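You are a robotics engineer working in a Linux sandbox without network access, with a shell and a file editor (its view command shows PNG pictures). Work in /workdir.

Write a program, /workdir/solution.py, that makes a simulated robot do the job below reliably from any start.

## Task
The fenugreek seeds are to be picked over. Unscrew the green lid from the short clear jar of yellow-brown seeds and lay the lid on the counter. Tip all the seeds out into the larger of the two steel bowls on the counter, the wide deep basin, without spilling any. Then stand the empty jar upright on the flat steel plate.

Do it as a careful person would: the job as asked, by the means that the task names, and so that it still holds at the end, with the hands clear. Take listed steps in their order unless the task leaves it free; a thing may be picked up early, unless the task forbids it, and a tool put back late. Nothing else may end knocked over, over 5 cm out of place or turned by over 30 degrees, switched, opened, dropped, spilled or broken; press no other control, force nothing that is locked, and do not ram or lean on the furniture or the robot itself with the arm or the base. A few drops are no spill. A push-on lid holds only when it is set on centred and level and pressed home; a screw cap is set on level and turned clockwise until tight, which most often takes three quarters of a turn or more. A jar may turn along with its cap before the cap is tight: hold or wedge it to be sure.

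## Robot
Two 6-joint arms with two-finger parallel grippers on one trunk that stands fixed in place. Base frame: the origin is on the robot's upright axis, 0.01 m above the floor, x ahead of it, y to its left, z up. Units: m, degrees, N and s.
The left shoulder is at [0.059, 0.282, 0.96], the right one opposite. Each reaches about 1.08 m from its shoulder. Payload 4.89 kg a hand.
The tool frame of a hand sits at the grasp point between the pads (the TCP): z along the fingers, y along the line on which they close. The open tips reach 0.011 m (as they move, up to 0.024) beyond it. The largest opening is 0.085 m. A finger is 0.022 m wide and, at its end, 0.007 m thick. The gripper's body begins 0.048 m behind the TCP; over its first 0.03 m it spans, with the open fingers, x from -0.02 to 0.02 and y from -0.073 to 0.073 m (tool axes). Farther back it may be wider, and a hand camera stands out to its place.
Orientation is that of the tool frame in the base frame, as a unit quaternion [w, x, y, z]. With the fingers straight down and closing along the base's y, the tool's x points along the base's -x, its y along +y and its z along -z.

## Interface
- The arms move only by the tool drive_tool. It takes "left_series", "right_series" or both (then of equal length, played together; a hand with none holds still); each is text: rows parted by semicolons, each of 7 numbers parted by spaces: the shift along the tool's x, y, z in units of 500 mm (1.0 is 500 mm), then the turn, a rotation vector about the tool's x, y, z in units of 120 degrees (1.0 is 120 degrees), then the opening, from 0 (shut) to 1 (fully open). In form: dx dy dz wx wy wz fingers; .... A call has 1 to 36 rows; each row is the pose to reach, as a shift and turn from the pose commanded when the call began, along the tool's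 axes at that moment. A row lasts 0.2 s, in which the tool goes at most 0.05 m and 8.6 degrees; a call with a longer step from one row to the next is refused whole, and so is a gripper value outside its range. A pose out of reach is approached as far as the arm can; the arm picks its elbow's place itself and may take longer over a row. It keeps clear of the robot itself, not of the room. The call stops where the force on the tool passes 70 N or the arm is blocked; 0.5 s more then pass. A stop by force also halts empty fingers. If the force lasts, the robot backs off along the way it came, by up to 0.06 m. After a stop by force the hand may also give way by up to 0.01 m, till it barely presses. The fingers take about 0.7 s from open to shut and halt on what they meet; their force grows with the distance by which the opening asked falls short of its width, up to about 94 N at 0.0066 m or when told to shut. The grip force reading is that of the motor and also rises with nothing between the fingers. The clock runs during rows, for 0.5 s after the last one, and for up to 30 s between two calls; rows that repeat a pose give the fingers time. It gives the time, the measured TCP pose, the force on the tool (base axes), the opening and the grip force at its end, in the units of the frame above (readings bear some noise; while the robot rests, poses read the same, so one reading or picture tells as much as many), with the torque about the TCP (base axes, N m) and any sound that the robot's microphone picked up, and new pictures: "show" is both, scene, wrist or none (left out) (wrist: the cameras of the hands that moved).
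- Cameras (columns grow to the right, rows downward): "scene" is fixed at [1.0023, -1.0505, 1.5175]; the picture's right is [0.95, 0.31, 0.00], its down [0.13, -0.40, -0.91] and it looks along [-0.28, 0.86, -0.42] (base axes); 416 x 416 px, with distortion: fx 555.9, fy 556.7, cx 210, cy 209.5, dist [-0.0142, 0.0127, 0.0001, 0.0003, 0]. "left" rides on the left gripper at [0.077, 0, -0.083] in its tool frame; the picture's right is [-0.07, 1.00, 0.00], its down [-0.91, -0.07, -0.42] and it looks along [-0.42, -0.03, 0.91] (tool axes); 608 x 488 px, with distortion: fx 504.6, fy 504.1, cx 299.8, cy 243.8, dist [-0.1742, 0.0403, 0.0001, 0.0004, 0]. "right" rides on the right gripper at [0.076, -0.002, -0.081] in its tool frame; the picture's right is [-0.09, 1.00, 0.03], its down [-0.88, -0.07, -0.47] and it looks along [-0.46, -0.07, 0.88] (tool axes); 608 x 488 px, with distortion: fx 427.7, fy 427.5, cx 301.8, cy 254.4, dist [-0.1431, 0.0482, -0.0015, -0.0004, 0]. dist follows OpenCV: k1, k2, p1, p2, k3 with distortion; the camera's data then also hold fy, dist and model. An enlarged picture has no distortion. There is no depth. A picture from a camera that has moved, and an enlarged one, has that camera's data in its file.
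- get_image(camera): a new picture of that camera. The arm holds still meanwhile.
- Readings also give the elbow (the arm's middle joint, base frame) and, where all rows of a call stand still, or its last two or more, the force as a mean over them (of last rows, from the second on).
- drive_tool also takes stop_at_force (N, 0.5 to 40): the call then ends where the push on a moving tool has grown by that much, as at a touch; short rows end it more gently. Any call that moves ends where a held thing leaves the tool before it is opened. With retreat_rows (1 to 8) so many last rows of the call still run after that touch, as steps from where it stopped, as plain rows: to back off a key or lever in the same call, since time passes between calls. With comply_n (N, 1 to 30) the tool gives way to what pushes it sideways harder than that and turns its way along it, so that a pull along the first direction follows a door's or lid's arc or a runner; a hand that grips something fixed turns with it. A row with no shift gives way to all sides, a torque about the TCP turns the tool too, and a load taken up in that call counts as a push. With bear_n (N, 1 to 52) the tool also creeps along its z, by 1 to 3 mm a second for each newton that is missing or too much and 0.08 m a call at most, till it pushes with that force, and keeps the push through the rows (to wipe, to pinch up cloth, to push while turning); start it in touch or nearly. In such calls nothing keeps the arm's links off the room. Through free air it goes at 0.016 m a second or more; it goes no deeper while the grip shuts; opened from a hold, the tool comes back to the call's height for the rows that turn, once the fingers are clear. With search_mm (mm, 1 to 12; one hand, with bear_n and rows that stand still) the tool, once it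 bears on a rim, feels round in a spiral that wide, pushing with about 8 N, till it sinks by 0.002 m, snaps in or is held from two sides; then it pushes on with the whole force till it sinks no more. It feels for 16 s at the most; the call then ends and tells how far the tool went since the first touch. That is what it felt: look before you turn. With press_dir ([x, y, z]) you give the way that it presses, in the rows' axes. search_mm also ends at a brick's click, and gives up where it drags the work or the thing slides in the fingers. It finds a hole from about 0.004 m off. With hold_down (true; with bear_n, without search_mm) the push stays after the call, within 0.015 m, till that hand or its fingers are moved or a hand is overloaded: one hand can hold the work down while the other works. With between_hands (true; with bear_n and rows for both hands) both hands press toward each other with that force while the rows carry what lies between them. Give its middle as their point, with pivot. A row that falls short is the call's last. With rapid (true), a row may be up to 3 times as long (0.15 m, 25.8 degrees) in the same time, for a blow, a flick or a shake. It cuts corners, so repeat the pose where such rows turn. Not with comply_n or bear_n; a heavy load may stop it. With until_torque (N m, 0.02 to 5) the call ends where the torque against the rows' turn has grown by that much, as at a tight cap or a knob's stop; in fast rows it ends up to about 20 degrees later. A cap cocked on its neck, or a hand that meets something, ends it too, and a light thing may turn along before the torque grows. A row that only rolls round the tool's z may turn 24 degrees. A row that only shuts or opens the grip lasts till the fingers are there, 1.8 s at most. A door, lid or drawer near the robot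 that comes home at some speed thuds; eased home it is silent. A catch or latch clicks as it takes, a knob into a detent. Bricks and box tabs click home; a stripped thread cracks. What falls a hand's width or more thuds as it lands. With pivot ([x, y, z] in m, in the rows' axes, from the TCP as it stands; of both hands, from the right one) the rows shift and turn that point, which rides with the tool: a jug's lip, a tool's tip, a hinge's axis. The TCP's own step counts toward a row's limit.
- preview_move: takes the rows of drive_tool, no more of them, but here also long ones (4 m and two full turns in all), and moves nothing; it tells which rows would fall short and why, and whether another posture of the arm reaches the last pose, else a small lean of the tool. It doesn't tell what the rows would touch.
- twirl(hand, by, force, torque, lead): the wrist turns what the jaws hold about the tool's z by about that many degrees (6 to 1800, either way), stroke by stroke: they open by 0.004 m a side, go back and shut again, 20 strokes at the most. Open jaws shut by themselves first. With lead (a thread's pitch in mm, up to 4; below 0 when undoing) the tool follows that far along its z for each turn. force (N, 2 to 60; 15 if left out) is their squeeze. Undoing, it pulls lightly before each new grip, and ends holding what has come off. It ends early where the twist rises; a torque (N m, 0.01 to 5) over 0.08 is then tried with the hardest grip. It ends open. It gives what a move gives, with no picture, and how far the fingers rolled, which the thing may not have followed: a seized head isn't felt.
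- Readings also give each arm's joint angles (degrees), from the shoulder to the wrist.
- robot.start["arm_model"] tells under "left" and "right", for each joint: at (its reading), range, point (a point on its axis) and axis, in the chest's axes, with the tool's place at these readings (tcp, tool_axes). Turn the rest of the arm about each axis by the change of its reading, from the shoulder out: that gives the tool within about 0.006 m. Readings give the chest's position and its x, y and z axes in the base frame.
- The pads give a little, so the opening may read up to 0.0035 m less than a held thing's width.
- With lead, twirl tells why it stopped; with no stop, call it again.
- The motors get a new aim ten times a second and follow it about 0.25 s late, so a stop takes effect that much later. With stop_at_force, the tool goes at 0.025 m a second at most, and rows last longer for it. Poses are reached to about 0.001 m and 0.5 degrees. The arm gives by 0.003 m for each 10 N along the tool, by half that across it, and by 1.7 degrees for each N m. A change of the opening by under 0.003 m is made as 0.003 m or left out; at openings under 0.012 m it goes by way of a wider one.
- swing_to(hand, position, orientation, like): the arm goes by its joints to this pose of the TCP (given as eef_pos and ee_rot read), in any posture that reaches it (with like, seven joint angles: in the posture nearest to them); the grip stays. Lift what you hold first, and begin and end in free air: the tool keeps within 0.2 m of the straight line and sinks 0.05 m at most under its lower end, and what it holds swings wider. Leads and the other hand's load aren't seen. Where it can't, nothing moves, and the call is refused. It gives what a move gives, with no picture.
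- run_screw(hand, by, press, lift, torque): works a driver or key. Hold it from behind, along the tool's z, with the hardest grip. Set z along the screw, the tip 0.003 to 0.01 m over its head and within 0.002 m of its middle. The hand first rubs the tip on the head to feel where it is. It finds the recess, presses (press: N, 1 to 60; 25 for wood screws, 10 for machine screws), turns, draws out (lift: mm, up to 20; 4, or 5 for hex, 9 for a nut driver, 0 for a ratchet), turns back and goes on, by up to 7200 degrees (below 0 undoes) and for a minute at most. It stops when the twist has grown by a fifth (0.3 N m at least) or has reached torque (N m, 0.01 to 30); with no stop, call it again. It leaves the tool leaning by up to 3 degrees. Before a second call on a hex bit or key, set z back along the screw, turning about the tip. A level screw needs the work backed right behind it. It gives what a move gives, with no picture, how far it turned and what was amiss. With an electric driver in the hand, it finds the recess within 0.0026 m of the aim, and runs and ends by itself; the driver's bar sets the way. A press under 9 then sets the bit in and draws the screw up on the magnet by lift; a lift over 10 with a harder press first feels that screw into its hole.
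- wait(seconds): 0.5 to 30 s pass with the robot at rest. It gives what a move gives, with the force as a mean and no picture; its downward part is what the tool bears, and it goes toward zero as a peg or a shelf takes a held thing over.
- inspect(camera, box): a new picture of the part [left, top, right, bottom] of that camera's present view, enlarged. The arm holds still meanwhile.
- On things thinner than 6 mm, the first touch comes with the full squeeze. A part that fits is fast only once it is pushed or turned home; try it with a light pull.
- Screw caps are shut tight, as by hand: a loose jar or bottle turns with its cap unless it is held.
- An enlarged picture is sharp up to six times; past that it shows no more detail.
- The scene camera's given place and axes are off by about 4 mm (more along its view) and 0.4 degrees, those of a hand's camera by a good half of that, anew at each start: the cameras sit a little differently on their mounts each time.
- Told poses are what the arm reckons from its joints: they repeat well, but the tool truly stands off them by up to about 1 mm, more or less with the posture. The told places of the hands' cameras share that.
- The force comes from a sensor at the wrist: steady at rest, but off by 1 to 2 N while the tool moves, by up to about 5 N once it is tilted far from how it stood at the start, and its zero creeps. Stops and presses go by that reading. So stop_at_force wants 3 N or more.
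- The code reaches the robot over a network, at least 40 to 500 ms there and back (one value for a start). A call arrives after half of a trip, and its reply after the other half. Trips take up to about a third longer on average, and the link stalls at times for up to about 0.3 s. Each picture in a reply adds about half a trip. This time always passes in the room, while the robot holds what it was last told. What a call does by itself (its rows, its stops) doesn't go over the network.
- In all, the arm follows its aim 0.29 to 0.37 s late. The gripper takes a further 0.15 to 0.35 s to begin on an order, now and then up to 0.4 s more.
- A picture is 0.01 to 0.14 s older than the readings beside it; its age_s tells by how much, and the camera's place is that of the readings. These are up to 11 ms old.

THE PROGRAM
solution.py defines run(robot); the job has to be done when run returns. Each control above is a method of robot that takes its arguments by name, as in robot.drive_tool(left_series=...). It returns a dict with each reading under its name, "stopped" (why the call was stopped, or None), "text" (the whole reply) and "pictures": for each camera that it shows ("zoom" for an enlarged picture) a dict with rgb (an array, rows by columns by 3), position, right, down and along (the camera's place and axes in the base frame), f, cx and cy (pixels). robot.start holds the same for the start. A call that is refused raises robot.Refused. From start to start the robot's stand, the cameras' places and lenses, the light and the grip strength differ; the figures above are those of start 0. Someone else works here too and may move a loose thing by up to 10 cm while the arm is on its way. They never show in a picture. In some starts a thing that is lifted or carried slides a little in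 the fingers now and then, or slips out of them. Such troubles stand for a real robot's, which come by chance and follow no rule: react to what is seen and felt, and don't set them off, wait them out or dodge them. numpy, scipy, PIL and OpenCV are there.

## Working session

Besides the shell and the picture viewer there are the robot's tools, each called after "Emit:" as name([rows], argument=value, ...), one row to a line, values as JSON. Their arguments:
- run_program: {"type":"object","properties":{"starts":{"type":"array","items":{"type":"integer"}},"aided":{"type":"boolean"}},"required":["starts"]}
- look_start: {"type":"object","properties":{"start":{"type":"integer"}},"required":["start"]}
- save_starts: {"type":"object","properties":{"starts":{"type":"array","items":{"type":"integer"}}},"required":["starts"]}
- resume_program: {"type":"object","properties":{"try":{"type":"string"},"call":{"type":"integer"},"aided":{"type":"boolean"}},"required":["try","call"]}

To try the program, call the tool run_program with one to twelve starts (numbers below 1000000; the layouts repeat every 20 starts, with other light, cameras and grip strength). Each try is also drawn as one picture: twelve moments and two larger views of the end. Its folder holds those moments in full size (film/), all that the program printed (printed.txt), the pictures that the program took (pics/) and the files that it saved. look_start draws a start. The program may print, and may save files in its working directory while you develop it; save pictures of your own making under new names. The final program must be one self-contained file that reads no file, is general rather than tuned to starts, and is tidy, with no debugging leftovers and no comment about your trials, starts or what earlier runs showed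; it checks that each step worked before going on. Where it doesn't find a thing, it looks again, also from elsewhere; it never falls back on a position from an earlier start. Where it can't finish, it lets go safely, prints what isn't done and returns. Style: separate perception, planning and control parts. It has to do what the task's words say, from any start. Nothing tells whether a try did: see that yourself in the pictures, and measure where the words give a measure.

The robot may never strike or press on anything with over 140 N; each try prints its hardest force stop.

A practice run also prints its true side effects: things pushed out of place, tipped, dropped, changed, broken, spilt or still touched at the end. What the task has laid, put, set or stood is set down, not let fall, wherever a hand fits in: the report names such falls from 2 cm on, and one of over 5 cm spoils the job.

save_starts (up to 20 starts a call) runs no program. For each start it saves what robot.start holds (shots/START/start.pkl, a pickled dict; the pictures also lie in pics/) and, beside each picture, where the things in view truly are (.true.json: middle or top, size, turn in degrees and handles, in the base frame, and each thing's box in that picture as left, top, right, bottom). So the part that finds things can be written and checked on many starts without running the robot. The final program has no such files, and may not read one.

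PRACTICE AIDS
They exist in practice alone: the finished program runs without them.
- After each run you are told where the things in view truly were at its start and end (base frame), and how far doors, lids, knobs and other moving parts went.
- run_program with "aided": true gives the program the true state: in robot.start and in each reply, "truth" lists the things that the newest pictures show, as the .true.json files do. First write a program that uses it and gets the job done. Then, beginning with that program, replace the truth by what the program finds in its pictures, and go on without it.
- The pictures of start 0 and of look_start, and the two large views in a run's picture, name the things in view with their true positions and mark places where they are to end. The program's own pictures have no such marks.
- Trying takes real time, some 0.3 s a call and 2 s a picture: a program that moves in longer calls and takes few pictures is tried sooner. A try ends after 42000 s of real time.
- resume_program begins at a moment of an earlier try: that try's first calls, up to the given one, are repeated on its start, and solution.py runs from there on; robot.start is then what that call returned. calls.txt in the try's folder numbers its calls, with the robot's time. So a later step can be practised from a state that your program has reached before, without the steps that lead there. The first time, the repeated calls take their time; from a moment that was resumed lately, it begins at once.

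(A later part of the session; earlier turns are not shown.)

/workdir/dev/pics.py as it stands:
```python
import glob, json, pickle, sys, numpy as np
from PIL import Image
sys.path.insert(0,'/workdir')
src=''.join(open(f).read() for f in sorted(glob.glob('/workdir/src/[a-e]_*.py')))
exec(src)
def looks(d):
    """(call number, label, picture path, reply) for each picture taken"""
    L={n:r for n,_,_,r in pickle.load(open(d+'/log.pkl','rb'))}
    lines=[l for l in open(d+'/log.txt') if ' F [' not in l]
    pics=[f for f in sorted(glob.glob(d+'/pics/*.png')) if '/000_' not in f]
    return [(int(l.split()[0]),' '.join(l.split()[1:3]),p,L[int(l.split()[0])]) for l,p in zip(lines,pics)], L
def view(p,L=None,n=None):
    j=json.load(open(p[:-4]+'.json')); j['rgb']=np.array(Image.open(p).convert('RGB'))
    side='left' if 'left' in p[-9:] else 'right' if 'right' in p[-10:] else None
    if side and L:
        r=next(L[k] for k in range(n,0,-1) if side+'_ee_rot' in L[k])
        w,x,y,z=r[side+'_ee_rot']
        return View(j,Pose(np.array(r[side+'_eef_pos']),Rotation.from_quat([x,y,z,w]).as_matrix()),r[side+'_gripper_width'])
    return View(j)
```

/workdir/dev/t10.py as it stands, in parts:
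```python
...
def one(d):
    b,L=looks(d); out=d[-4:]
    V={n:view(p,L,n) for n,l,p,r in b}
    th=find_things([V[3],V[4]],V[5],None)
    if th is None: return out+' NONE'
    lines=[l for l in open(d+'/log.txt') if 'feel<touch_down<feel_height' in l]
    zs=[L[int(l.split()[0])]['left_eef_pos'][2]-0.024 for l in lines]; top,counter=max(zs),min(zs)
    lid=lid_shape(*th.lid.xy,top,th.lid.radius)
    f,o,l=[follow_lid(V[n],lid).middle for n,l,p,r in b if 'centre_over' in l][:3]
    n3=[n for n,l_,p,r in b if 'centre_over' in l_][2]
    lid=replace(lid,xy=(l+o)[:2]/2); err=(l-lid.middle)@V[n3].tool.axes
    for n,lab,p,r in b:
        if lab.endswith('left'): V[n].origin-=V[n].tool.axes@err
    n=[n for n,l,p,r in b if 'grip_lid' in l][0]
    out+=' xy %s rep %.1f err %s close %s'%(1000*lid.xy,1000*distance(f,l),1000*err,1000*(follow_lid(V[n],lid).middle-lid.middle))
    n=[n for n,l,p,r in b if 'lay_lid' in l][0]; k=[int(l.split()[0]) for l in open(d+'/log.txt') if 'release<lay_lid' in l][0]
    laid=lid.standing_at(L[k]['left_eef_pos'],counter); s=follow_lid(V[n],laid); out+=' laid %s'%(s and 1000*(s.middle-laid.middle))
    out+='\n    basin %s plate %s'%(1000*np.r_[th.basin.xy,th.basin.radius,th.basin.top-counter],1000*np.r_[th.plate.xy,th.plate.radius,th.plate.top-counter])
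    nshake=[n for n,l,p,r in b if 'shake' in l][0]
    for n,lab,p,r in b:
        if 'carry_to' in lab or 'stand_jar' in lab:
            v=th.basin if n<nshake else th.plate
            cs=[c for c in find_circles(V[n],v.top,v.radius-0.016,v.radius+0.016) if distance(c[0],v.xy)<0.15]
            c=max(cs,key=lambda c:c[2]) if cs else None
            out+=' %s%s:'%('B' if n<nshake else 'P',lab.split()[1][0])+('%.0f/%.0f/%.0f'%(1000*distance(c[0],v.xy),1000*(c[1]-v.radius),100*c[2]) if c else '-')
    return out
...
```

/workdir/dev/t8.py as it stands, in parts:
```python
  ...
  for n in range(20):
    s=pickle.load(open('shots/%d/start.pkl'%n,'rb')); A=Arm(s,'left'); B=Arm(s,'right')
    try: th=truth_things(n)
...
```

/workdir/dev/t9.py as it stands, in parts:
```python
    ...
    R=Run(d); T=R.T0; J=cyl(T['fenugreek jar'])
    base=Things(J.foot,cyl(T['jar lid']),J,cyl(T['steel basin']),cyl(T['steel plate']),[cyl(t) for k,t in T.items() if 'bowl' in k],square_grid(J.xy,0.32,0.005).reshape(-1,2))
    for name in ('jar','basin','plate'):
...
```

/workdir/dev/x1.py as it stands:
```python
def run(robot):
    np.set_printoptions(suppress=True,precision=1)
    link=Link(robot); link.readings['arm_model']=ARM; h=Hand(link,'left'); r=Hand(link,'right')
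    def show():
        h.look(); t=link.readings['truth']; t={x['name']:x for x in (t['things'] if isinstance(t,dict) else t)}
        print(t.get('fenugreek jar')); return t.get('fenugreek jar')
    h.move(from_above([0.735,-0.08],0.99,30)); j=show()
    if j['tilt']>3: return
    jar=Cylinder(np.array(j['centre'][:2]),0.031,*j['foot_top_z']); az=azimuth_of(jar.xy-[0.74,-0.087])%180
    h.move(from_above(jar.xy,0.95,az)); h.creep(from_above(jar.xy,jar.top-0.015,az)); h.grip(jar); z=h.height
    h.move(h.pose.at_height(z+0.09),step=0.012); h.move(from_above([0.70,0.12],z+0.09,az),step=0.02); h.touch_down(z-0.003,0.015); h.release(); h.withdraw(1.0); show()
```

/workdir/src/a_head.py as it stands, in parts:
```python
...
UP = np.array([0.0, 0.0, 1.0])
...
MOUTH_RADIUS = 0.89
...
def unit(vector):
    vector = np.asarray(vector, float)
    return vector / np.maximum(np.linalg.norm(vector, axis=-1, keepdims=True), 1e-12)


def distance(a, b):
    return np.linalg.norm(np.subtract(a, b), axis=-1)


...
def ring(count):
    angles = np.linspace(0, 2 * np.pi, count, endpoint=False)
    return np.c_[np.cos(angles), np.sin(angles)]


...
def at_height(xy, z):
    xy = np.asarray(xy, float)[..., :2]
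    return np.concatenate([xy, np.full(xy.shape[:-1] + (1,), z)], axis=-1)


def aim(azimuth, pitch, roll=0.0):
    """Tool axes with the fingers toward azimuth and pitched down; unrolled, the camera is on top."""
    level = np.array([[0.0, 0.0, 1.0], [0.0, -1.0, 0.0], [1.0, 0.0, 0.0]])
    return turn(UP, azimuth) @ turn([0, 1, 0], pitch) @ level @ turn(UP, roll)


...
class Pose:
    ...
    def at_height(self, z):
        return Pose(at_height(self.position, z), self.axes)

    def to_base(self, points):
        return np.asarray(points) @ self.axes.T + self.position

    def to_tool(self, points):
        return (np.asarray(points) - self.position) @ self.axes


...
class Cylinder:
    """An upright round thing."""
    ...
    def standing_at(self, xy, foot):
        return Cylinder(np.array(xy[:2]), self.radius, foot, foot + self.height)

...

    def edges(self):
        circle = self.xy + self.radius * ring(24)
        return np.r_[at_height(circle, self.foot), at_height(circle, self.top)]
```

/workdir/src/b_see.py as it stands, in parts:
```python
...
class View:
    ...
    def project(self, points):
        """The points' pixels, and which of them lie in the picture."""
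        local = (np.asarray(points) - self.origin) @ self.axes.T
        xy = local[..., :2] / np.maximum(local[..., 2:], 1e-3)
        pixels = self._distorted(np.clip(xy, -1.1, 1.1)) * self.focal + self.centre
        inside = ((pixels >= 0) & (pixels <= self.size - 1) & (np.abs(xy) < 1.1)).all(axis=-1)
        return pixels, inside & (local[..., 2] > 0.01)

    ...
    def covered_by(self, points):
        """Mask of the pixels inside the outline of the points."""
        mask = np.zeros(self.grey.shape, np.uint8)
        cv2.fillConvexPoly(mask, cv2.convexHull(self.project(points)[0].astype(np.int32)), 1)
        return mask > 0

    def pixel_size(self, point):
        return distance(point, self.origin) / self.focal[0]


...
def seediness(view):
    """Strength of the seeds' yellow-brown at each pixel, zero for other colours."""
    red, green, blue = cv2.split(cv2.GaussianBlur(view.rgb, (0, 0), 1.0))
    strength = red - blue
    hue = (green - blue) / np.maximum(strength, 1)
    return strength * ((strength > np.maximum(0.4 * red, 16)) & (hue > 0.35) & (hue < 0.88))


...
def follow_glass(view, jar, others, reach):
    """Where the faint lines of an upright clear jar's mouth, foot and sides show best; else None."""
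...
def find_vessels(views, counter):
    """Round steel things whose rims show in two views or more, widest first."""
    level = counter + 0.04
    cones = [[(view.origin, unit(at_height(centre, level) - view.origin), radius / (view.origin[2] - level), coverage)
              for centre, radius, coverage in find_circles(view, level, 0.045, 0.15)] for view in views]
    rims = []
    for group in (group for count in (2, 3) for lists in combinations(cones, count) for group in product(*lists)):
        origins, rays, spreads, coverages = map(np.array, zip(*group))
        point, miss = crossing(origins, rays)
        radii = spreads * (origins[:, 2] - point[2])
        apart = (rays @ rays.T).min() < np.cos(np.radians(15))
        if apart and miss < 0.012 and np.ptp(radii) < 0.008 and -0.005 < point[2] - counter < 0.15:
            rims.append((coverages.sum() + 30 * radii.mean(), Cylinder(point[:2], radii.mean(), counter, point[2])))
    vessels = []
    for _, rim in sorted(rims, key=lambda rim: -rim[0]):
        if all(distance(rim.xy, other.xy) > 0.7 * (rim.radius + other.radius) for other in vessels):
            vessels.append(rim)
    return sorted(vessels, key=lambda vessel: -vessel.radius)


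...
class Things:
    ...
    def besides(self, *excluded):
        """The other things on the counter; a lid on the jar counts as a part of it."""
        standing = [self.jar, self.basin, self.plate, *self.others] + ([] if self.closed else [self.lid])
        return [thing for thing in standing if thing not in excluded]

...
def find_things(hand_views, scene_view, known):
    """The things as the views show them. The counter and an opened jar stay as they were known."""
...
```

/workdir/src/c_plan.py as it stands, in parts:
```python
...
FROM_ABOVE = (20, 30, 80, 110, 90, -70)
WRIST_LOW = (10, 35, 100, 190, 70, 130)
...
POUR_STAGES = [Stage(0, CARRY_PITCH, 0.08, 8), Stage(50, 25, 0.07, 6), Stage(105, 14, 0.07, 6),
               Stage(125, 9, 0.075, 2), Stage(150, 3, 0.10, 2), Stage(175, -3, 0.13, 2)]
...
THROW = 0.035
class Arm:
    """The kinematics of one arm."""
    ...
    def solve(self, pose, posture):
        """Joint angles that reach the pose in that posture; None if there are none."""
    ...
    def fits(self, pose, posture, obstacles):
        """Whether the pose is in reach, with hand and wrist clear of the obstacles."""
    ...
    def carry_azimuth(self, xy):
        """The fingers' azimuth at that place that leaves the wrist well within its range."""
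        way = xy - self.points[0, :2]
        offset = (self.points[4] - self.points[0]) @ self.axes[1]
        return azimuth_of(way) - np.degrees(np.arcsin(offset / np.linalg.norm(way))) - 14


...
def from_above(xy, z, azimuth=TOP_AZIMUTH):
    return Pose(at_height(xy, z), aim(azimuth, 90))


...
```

```bash
cd /workdir && python - <<'E'
exec(open('dev/pics.py').read())
np.set_printoptions(suppress=True,precision=4,linewidth=200)
b,L=looks('runs/015_start107006')
print([(n,l.split('<')[-1]) for n,l,p,r in b])
V={n:view(p,L,n) for n,l,p,r in b}
st=pickle.load(open('shots/6/start.pkl','rb')); arm=Arm(st,'left'); print(arm.lowest,arm.highest)
for n in [n for n,l,p,r in b if 'survey left' in l]:
    th=find_things([V[n],V[n+1]],V[n+2],None if n==3 else th)
    print(n,th.counter,[(c.xy,round(c.radius,4),round(c.top,4)) for c in (th.basin,th.plate,*th.others)])
    th.counter=0.9515; th.jar=Cylinder(np.array([0.703,0.03]),0.036,0.9515,0.9515+0.077)
    grip=V[72].tool
    jar, basin = th.jar, th.basin
    mouth, axis = grip.to_tool(at_height(jar.xy, jar.top)), UP @ grip.axes
    def pose_at(stage, azimuth):
        axes = aim(azimuth, stage.pitch, stage.roll)
        outward = axes @ axis
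        downhill = unit(outward * outward[2] - UP) if stage.roll else np.zeros(3)
        landing = axes @ mouth + MOUTH_RADIUS * jar.radius * downhill + THROW * outward
        return Pose(at_height(basin.xy - landing[:2], basin.top + stage.height), axes)
    if n==3:
      for off in (-10,-5,0,5,10,20):
        ps=[pose_at(s,arm.carry_azimuth(basin.xy)+off) for s in POUR_STAGES]
        print(off,[(None if (q:=arm.solve(p,WRIST_LOW)) is None else q.round()[[2,4,5]],arm.fits(p,WRIST_LOW,th.besides(jar))) for p in ps])
E
grep -E "pour_seeds|carry_to" runs/015_start107006/log.txt | tail -22 | cut -c1-150
```

```text
[(3, 'survey left'), (4, 'survey right'), (5, 'survey scene'), (7, 'measure_heights left'), (21, 'centre_over_lid left'), (23, 'centre_over_lid left'), (25, 'centre_over_lid left'), (28, 'remove_lid left'), (64, 'lay_lid left'), (67, 'sight_jar left'), (69, 'sight_jar left'), (72, 'pour_seeds left'), (83, 'survey left'), (84, 'survey right'), (85, 'survey scene'), (88, 'sight_jar left'), (90, 'sight_jar left'), (93, 'pour_seeds left'), (104, 'survey left'), (105, 'survey right'), (106, 'survey scene'), (109, 'sight_jar left'), (111, 'sight_jar left'), (118, 'survey left'), (119, 'survey right'), (120, 'survey scene'), (123, 'sight_jar left'), (125, 'sight_jar left'), (128, 'pour_seeds left'), (131, 'carry_to left'), (132, 'pour_seeds left'), (138, 'pour_seeds left'), (140, 'pour_seeds left'), (142, 'pour_seeds left'), (144, 'pour_seeds right'), (146, 'carry_to left'), (148, 'carry_to left'), (158, 'sight_jar left'), (159, 'stand_jar left')]
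[-166.  -91.    6.  -62. -166. -171.] [166. 108. 160. 269. 166. 171.]
3 0.9507240764724754 [(array([ 0.7166, -0.211 ]), np.float64(0.1103), np.float64(1.0367)), (array([ 0.9966, -0.1387]), np.float64(0.1165), np.float64(0.9716)), (array([ 0.8856, -0.3596]), np.float64(0.0749), np.float64(1.01)), (array([ 0.8342, -0.1631]), np.float64(0.0659), np.float64(1.0951))]
-10 [(array([ 68.,  65., 161.]), True), (array([ 59.,  59., 114.]), True), (array([58., 57., 66.]), False), (array([60., 57., 49.]), False), (array([63., 57., 28.]), False), (array([65., 58.,  7.]), True)]
-5 [(array([ 69.,  70., 166.]), True), (array([ 62.,  64., 117.]), True), (array([61., 63., 68.]), False), (array([63., 63., 50.]), False), (array([65., 64., 29.]), False), (array([67., 64.,  6.]), True)]
0 [(array([ 69.,  75., 170.]), True), (array([ 64.,  69., 120.]), True), (array([63., 68., 69.]), False), (array([64., 69., 52.]), False), (array([66., 70., 29.]), False), (array([68., 71.,  6.]), True)]
5 [(None, False), (array([ 66.,  75., 123.]), True), (array([65., 74., 71.]), False), (array([66., 75., 53.]), False), (array([67., 76., 29.]), False), (array([68., 78.,  6.]), True)]
10 [(None, False), (array([ 68.,  80., 126.]), True), (array([66., 80., 73.]), False), (array([67., 81., 54.]), False), (array([68., 83., 30.]), False), (array([68., 84.,  5.]), True)]
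20 [(None, False), (array([ 69.,  92., 131.]), True), (array([68., 93., 76.]), False), (array([67., 94., 56.]), False), (array([67., 96., 30.]), False), (array([66., 98.,  5.]), True)]
83 0.9515 [(array([ 0.7167, -0.2107]), np.float64(0.1104), np.float64(1.0366)), (array([ 0.9963, -0.1384]), np.float64(0.1164), np.float64(0.9718)), (array([ 0.8852, -0.3592]), np.float64(0.0749), np.float64(1.0103)), (array([ 0.8338, -0.1627]), np.float64(0.0659), np.float64(1.0953))]
104 0.9515 [(array([ 0.7167, -0.2108]), np.float64(0.1104), np.float64(1.0365)), (array([ 0.9962, -0.1384]), np.float64(0.1165), np.float64(0.9718)), (array([ 0.8856, -0.3596]), np.float64(0.075), np.float64(1.0101))]
118 0.9515 [(array([ 0.7165, -0.2107]), np.float64(0.1104), np.float64(1.0365)), (array([ 0.9961, -0.1382]), np.float64(0.1164), np.float64(0.9717)), (array([ 0.8847, -0.3589]), np.float64(0.0748), np.float64(1.0104))]
124 move<take_jar<pour_seeds 258.9 l [0.6442, 0.0702, 1.0397] F [-2.3, -1.9, 1.4] w 0.0852 [ 13  16 117 186  72 167] 
128 look<take_jar<pour_seeds left 
129 move<take_jar<pour_seeds 268.6 l [0.702, 0.0311, 1.1162] F [-2.0, -2.1, -0.2] w 0.0668 [ 16  18 101 173  74 169] 
130 move<carry_to<pour_seeds 271.8 l [0.7133, -0.2076, 1.1161] F [-1.5, -1.5, 0.3] w 0.0668 [ 32  38  69 161  76 170] 
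131 look<sight<carry_to left 
132 look<pour_seeds left 
133 move<pour_seeds 274.9 l [0.7862, -0.1873, 1.107] F [-1.4, -2.1, 0.7] w 0.0668 [ 27  46  64 174  70 120] 
134 move<pour_seeds 277.7 l [0.7848, -0.2031, 1.1058] F [-1.8, -2.2, 0.9] w 0.0668 [ 27  51  64 189  68  69] 
135 move<pour_seeds 280.7 l [0.7693, -0.2089, 1.1123] F [-1.2, -2.0, 1.1] w 0.0668 [ 28  51  65 196  69  52] 
136 move<pour_seeds 284.0 l [0.7444, -0.216, 1.1369] F [-1.3, -2.9, 1.3] w 0.0668 [ 30  50  67 204  70  29] 
137 move<pour_seeds 287.4 l [0.7222, -0.2145, 1.1665] F [-1.2, -2.6, 1.5] w 0.0668 [ 30  49  68 211  71   6] 
138 look<shake_out<pour_seeds left 
139 move<shake_out<pour_seeds 292.7 l [0.7222, -0.2145, 1.1662] F [-1.2, -3.0, 1.4] w 0.0668 [ 30  50  68 211  71   6] 
140 look<shake_out<pour_seeds left 
141 move<shake_out<pour_seeds 297.9 l [0.7223, -0.2146, 1.1664] F [-1.3, -2.0, 1.6] w 0.0668 [ 30  49  68 211  71   6] 
142 look<shake_out<pour_seeds left 
143 move<pour_seeds 304.4 l [0.7131, -0.2072, 1.116] F [-0.8, -1.3, 1.0] w 0.0668 [ 31  38  69 161  75 170] 
144 look<pour_seeds right 
145 move<carry_to<stand_jar 307.9 l [0.8773, -0.0487, 1.1189] F [-2.3, -2.8, 0.6] w 0.0664 [ 17  44  60 156  73 168] 
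146 look<sight<carry_to left 
147 move<carry_to<stand_jar 310.2 l [0.9405, -0.0972, 1.0498] F [-1.9, -1.9, 0.8] w 0.0664 [ 19  60  40 153  75 169] 
148 look<sight<carry_to left 
```

```bash
cd /workdir && python - <<'E'
p='src/b_see.py'; s=open(p).read()
old=s[s.index('            rims.append((coverages'):s.index('    return sorted(vessels')]
new='''            rim = Cylinder(point[:2], radii.mean(), counter, point[2])
            rims.append((coverages.sum() + 30 * rim.radius, rim, origins, rays))
    vessels = []
    for _, rim, origins, rays in sorted(rims, key=lambda rim: -rim[0]):
        # A circle that is seen through a vessel's rim belongs to that vessel.
        if not any(vessel.entered_by(origins, rays).any() for vessel in vessels):
            vessels.append(rim)
'''
s=s.replace(old,new); open(p,'w').write(s)
p='src/a_head.py'; s=open(p).read()
s=s.replace('''    def edges(self):''','''    def entered_by(self, origins, rays):
        """Which of the rays pass through the top."""
        points = origins + rays * (self.top - origins[:, 2:]) / rays[:, 2:]
        return distance(points[:, :2], self.xy) < self.radius

    def edges(self):''')
open(p,'w').write(s)
E
cat > dev/t11.py <<'E'
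exec(open('dev/pics.py').read())
np.set_printoptions(suppress=True,precision=0,linewidth=250)
from multiprocessing import Pool
def one(d):
    b,L=looks(d); P={n:p for n,l,p,r in b}; out=[]
    th=None; seen=set()
    for n in [n for n,l,p,r in b if 'survey left' in l]:
        v=[view(P[k],L,k) for k in (n,n+1,n+2)]; key=tuple(v[0].origin.round(1))
        if key in seen: continue
        seen.add(key)
        t=find_things(v[:2],v[2],th); th=t or th
        out.append('%2d %s %d '%(int(d.split('start')[1])%20,d[14:],n)+(' '.join(str((1000*np.r_[c.xy,c.radius,c.height]).round().astype(int).tolist()) for c in (t.basin,t.plate,*t.others)) if t else 'NONE'))
    return '\n'.join(out)
cv2.setNumThreads(1)
for o in sorted(Pool(4).map(one,sorted(sum((glob.glob(a) for a in sys.argv[1:]),[])))): print(o)
E
OMP_NUM_THREADS=1 python dev/t11.py 'runs/01[245]_*'; python - <<'E'
exec(open('dev/pics.py').read())
b,L=looks('runs/015_start107006'); ims=[]
for n,l,p,r in b:
    if 'shake' in l:
        v=view(p,L,n); im=np.clip(v.rgb,0,255).astype(np.uint8); m=cv2.morphologyEx((seediness(v)>30).astype(np.uint8),cv2.MORPH_OPEN,np.ones((3,3)))
        for c in cv2.findContours(cv2.dilate(m,np.ones((15,15))),0,1)[0]: cv2.drawContours(im,[c],0,(255,0,0),1)
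        ims.append(im)
Image.fromarray(np.hstack(ims)).save('dev/a.png')
E
```

```text
 0 2000 3 [681, -112, 97, 82] [918, -24, 102, 20] [920, -264, 66, 57]
 0 41000 3 [680, -109, 97, 72] [916, -22, 101, 14] [921, -262, 66, 47]
 1 2101 3 [697, -139, 98, 78] [943, -63, 103, 20] [927, -255, 67, 54]
 1 52001 3 [703, -140, 99, 78] [949, -67, 104, 20] [935, -262, 68, 56]
 2 2202 3 [676, -70, 107, 70] [925, 39, 111, 12] [883, -191, 72, 44] [1095, -225, 40, 89]
 2 63002 3 [671, -79, 106, 74] [921, 36, 111, 12] [879, -195, 72, 44]
 3 3003 3 [736, -170, 95, 71] [974, -111, 100, 15] [906, -351, 65, 47]
 3 74003 3 [734, -174, 94, 80] [973, -112, 99, 20] [904, -352, 64, 55]
 4 2304 3 [697, -112, 98, 78] [937, -30, 102, 20] [868, -271, 66, 53]
 4 85004 3 [700, -114, 98, 75] [943, -33, 103, 16] [875, -274, 67, 50]
 5 2405 3 [749, -72, 111, 85] [1012, 48, 116, 20] [972, -196, 75, 57] [1139, -236, 41, 100]
 5 96005 3 [746, -71, 110, 85] [1006, 47, 115, 20] [968, -193, 74, 56] [1110, -170, 44, 70]
 6 107006 3 [717, -211, 110, 86] [997, -139, 116, 21] [886, -360, 75, 59]
 6 2506 3 [719, -210, 110, 88] [995, -136, 116, 21]
 7 118007 3 [689, -43, 99, 77] [925, 62, 104, 18] [937, -184, 68, 53]
 7 2607 3 [693, -44, 100, 75] [928, 61, 104, 18] [943, -186, 68, 51]
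 8 129008 3 [735, -86, 96, 72] [963, 8, 100, 16] [929, -240, 66, 46]
 8 2708 3 [741, -86, 95, 74] [971, 7, 100, 17] [932, -241, 64, 50]
 9 130009 3 [687, -141, 105, 83] [943, -40, 112, 19] [959, -263, 73, 54] [820, -250, 39, 122]
 9 2809 3 [689, -139, 106, 82] [942, -38, 111, 17] [959, -261, 72, 54]
10 2910 3 [672, -242, 105, 88] [939, -173, 110, 24] [841, -425, 55, 7]
11 3111 3 [654, -17, 106, 84] [899, 107, 111, 22] [909, -101, 72, 57] [888, -298, 46, 50]
12 3212 3 [717, -49, 109, 82] [973, 76, 115, 19] [934, -179, 75, 50]
13 3313 3 [754, -41, 98, 73] [984, 66, 102, 16] [959, -191, 66, 48]
14 3414 3 [647, -172, 105, 80] [910, -100, 110, 18] [910, -368, 71, 52]
15 3515 3 [726, -36, 97, 75] [956, 70, 102, 16] [932, -141, 66, 49]
16 3616 3 [750, -15, 96, 73] [979, 85, 100, 16] [1023, -137, 65, 47]
17 3717 3 [737, -97, 95, 75] [964, 5, 100, 19] [1008, -254, 64, 51]
17 3717 3 [737, -97, 95, 75] [964, 5, 100, 19] [1008, -254, 64, 51]
18 3818 3 [669, -117, 106, 90] [925, -11, 111, 24] [837, -264, 71, 64]
18 3818 8 [668, -120, 106, 87] [925, -14, 112, 23] [837, -268, 72, 63]
18 3818 3 [669, -117, 106, 90] [925, -11, 111, 24] [837, -264, 72, 64]
19 3919 3 [683, -112, 109, 82] [946, -2, 114, 17] [925, -230, 74, 54]
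```

View /workdir/dev/a.png

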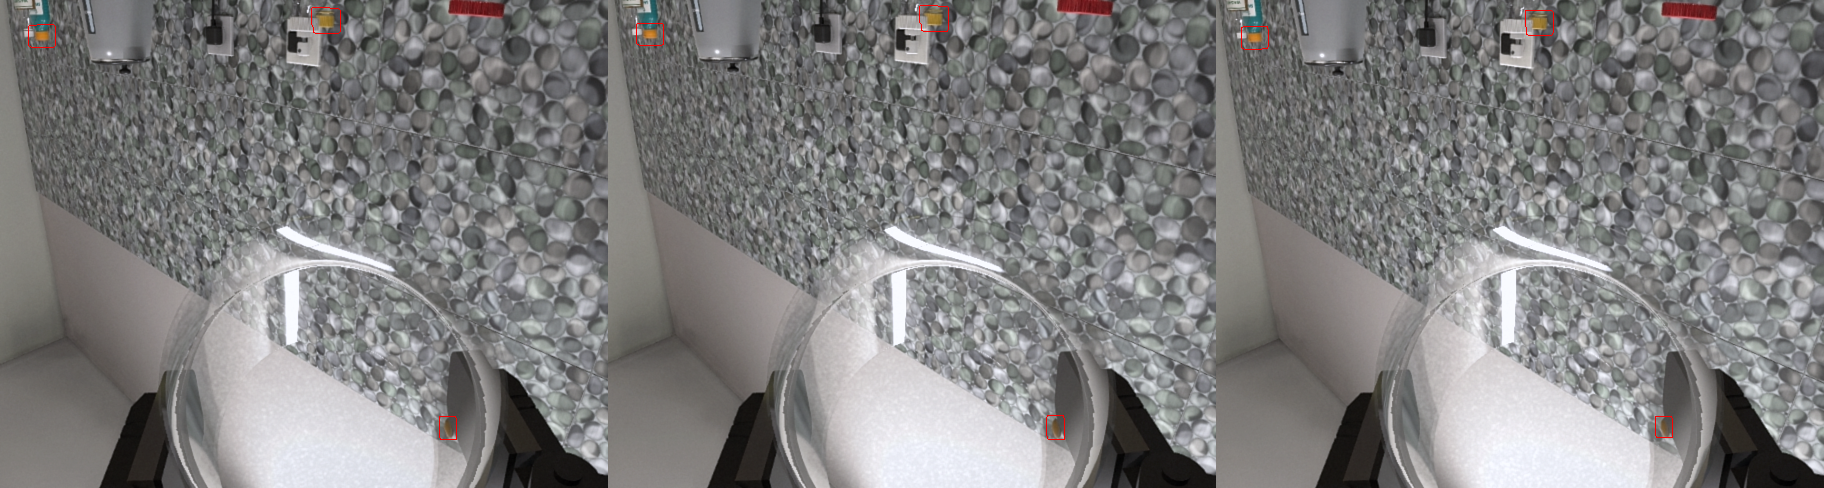

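```bash
cd /workdir && python - <<'E'
exec(open('dev/pics.py').read())
b,L=looks('runs/015_start107006'); ims=[]; big=[]
for n,l,p,r in b:
    if 'shake' in l: ims.append(np.array(Image.open(p).crop((390,380,512,478)).resize((608,488),Image.LANCZOS)))
    if n in(146,148): big.append(np.array(Image.open(p)))
    if n==159: big.append(np.array(Image.open(p).crop((150,120,454,364)).resize((608,488),Image.LANCZOS)))
Image.fromarray(np.vstack([np.hstack(ims),np.hstack(big)])).save('dev/a.png')
E
grep -c "move<shake_out" runs/01[2-5]_*/log.txt | grep -v ":0"
```

```text
runs/013_start2/log.txt:1
runs/015_start107006/log.txt:2
```

View /workdir/dev/a.png

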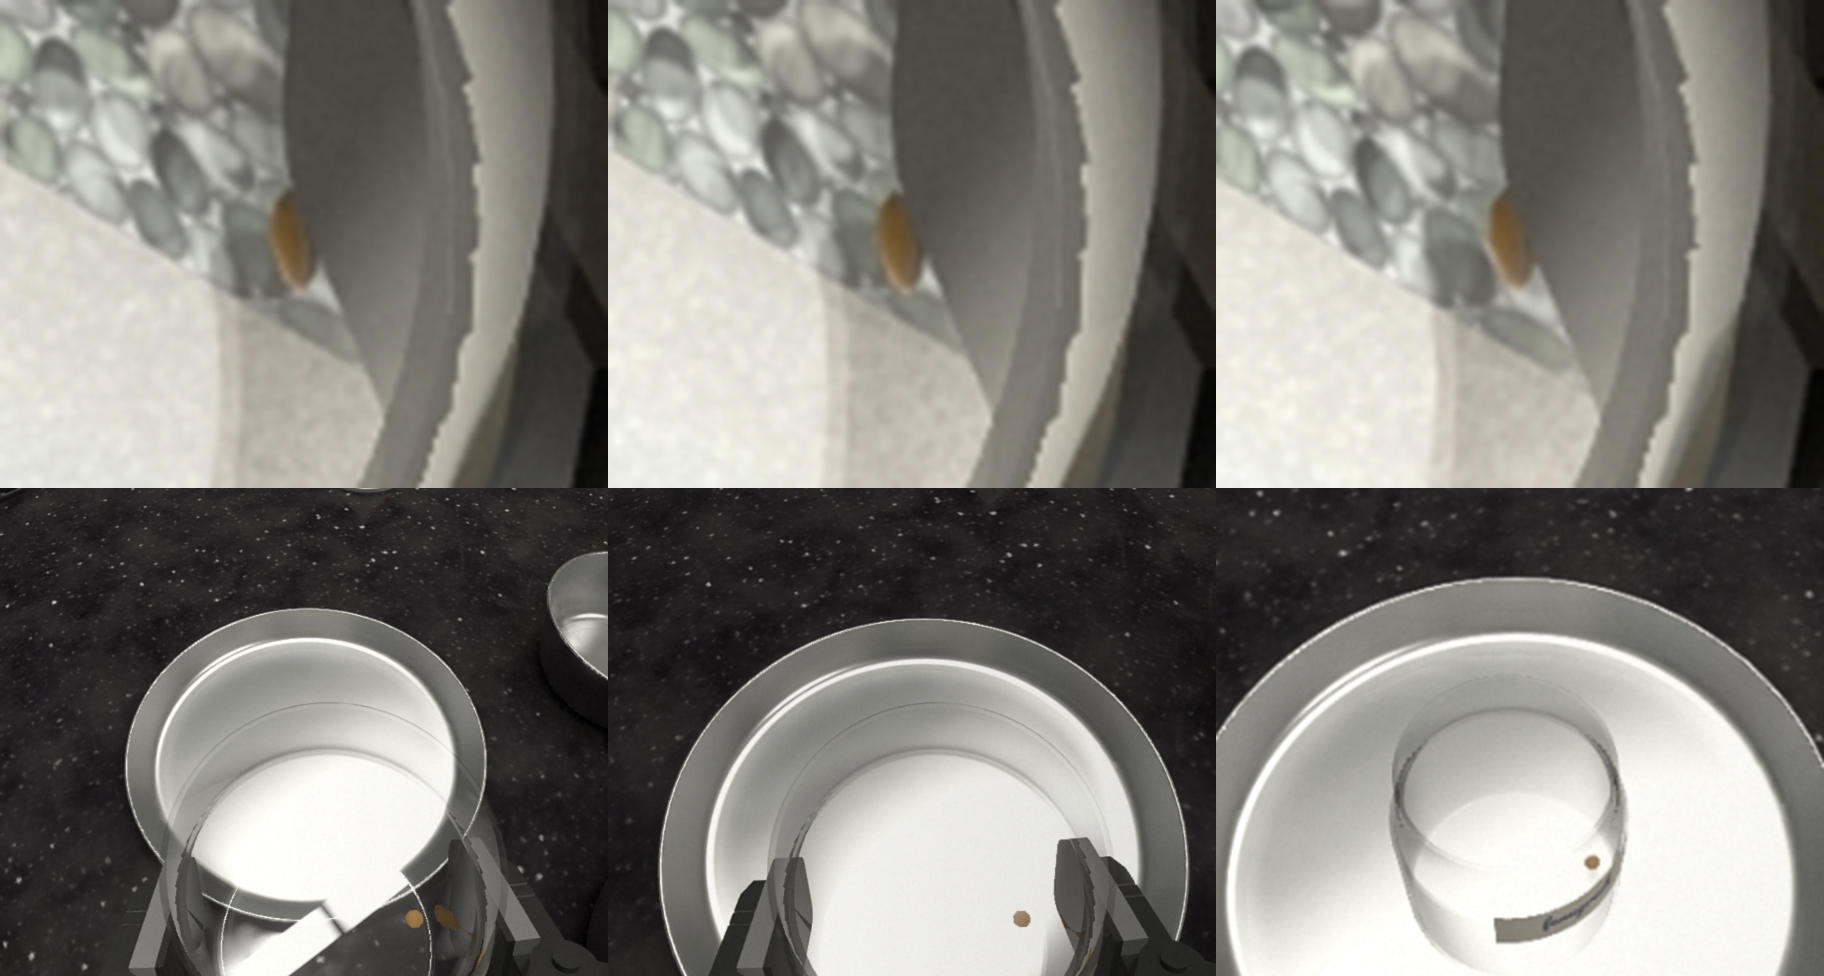

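```bash
cd /workdir && cat > dev/t12.py <<'E'
exec(open('dev/pics.py').read())
np.set_printoptions(suppress=True,precision=1,linewidth=250)
acc=[]
for d in sorted(glob.glob('runs/01[245]_*'))+['runs/013_start2']:
    b,L=looks(d)
    sh=[(n,p) for n,l,p,r in b if 'shake' in l]
    if not sh: continue
    n,p=[(n,p) for n,l,p,r in b if 'look<take_jar' in l][-1]; g=view(p,L,n)
    r=g.opening/2+0.0012; jar=Cylinder(g.tool.position[:2]+0.004*unit(g.tool.axes[:2,2]),r,g.tool.position[2]-0.001-1.087*r,g.tool.position[2]-0.001+1.087*r)
    ol=g.tool.to_tool(jar.edges())
    out=[]
    for n,p in sh:
        v=view(p,L,n)
        out.append([int(cv2.morphologyEx(((seediness(v)>t)&v.covered_by(v.tool.to_base(ol))).astype(np.uint8),cv2.MORPH_OPEN,np.ones((3,3))).sum()) for t in (0,22,30)])
    if np.any(out): print(d,out,v.pixel_size(v.tool.position))
    k=[int(l.split()[0]) for l in open(d+'/log.txt') if 'release<stand_jar' in l][-1]
    n,p=[(n,p) for n,l,p,r in b if 'sight_jar' in l][-1]; v=view(p,L,n)
    pos=np.array(L[k]['left_eef_pos']); j=follow_glass(v,jar.standing_at(pos,pos[2]-1.087*r),[],0.02)
    image = cv2.GaussianBlur(np.log(v.grey + 25), (0, 0), 1.0)
    slope = cv2.Sobel(image, cv2.CV_32F, 1, 0) + 1j * cv2.Sobel(image, cv2.CV_32F, 0, 1)
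    grain = ndimage.gaussian_filter(slope ** 2, 1.0) / (ndimage.gaussian_filter(np.abs(slope) ** 2, 1.0) + 3e-4)
    M=np.zeros((30,13))
    for a,h in enumerate(np.arange(1.08,-0.1,-0.04)):
        for c,q in enumerate(np.arange(0.75,1.12,0.03)):
            pts=at_height(j.xy+q*r*ring(96),j.foot+h*j.height); px,_=v.project(pts); t=unit(np.roll(px,1,0)-np.roll(px,-1,0))@[1,1j]
            px=np.clip(np.rint(px).astype(int),0,v.size-1); M[a,c]=-(grain[px[:,1],px[:,0]]*t.conj()**2).real.mean()
    acc.append(M)
print(np.arange(0.75,1.12,0.03).round(2).tolist())
for h,row in zip(np.arange(1.08,-0.1,-0.04),np.mean(acc,0)): print('%.2f'%h,' '.join('%3d'%x for x in 100*row))
for s in range(20):
    st=pickle.load(open('shots/%d/start.pkl'%s,'rb')); arm=Arm(st,'left')
    t=json.load(open(glob.glob('shots/%d/pics/*scene.true.json'%s)[0])); t={x['name']:x for x in (t['things'] if isinstance(t,dict) else t)}['steel basin']
    xy=np.array(t['centre'][:2]); print(s,[arm.solve(from_above(xy+k*unit(arm.points[0,:2]-xy),t['foot_top_z'][1]+0.08,100),FROM_ABOVE) is not None for k in (0,0.02,0.04)].index(True),end='; ')
E
python dev/t12.py
```

```text
runs/015_start107006 [[36, 36, 36], [45, 45, 45], [28, 28, 28]] 0.00023639509552894806
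runs/013_start2 [[34, 34, 34], [0, 0, 0]] 0.00023881915515364588
[0.75, 0.78, 0.81, 0.84, 0.87, 0.9, 0.93, 0.96, 0.99, 1.02, 1.05, 1.08, 1.11]
1.08  37  43  48  51  51  44  34  24  21  23  23  22  22
1.04  35  44  54  62  61  49  33  23  22  22  21  21  22
1.00  34  45  57  65  63  52  40  29  21  19  20  21  23
0.96  44  52  58  58  55  53  48  38  25  19  19  22  26
0.92  60  64  59  51  47  48  49  45  36  27  24  25  29
0.88  70  69  62  53  45  42  45  47  45  41  37  33  30
0.84  69  68  63  55  46  43  45  49  53  53  48  41  32
0.80  62  64  60  53  47  46  52  59  64  63  54  43  33
0.76  49  52  53  49  46  50  61  73  77  71  58  44  31
0.72  38  38  40  42  47  57  72  81  83  78  65  45  31
0.68  33  31  30  34  46  63  78  84  84  79  66  50  38
0.64  29  28  29  35  47  61  75  82  81  76  68  57  45
0.60  27  29  35  41  50  59  67  72  72  72  72  63  51
0.56  28  34  40  48  54  58  60  61  64  69  70  65  54
0.52  33  38  46  52  55  55  55  58  62  65  66  61  51
0.48  35  42  50  54  53  52  54  59  62  63  61  54  43
0.44  37  44  51  53  52  53  56  59  61  61  57  47  38
0.40  39  45  48  51  55  57  57  59  60  57  52  45  38
0.36  38  42  48  54  57  58  58  58  55  51  48  45  39
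0.32  37  43  51  57  59  60  58  53  49  48  49  47  42
0.28  40  47  53  58  60  59  53  48  46  48  50  49  43
0.24  46  52  57  60  60  54  48  45  47  51  53  51  43
0.20  46  54  60  61  56  48  45  46  50  54  56  51  41
0.16  41  50  57  58  54  47  46  49  55  58  57  49  36
0.12  34  40  45  48  51  51  52  56  59  60  55  45  32
0.08  31  27  28  35  44  52  60  66  65  60  52  40  27
0.04  26  21  18  22  33  49  63  71  70  62  50  37  25
-0.00  21  18  16  17  24  40  60  70  69  62  51  37  24
-0.04  17  16  16  18  24  35  48  58  62  58  50  40  28
-0.08  15  15  17  21  26  33  38  43  48  50  47  40  32
0 0; 1 0; 2 0; 3 1; 4 0; 5 2; Traceback (most recent call last):
  File "/workdir/dev/t12.py", line 33, in <module>
    xy=np.array(t['centre'][:2]); print(s,[arm.solve(from_above(xy+k*unit(arm.points[0,:2]-xy),t['foot_top_z'][1]+0.08,100),FROM_ABOVE) is not None for k in (0,0.02,0.04)].index(True),end='; ')
                                          ~~~~~~~~~~~~~~~~~~~~~~~~~~~~~~~~~~~~~~~~~~~~~~~~~~~~~~~~~~~~~~~~~~~~~~~~~~~~~~~~~~~~~~~~~~~~~~~~~~~~~~~~~~~~~~~~~~~~~~~~~~~~~~~~~~~~~~~^^^^^^
ValueError: True is not in list
```

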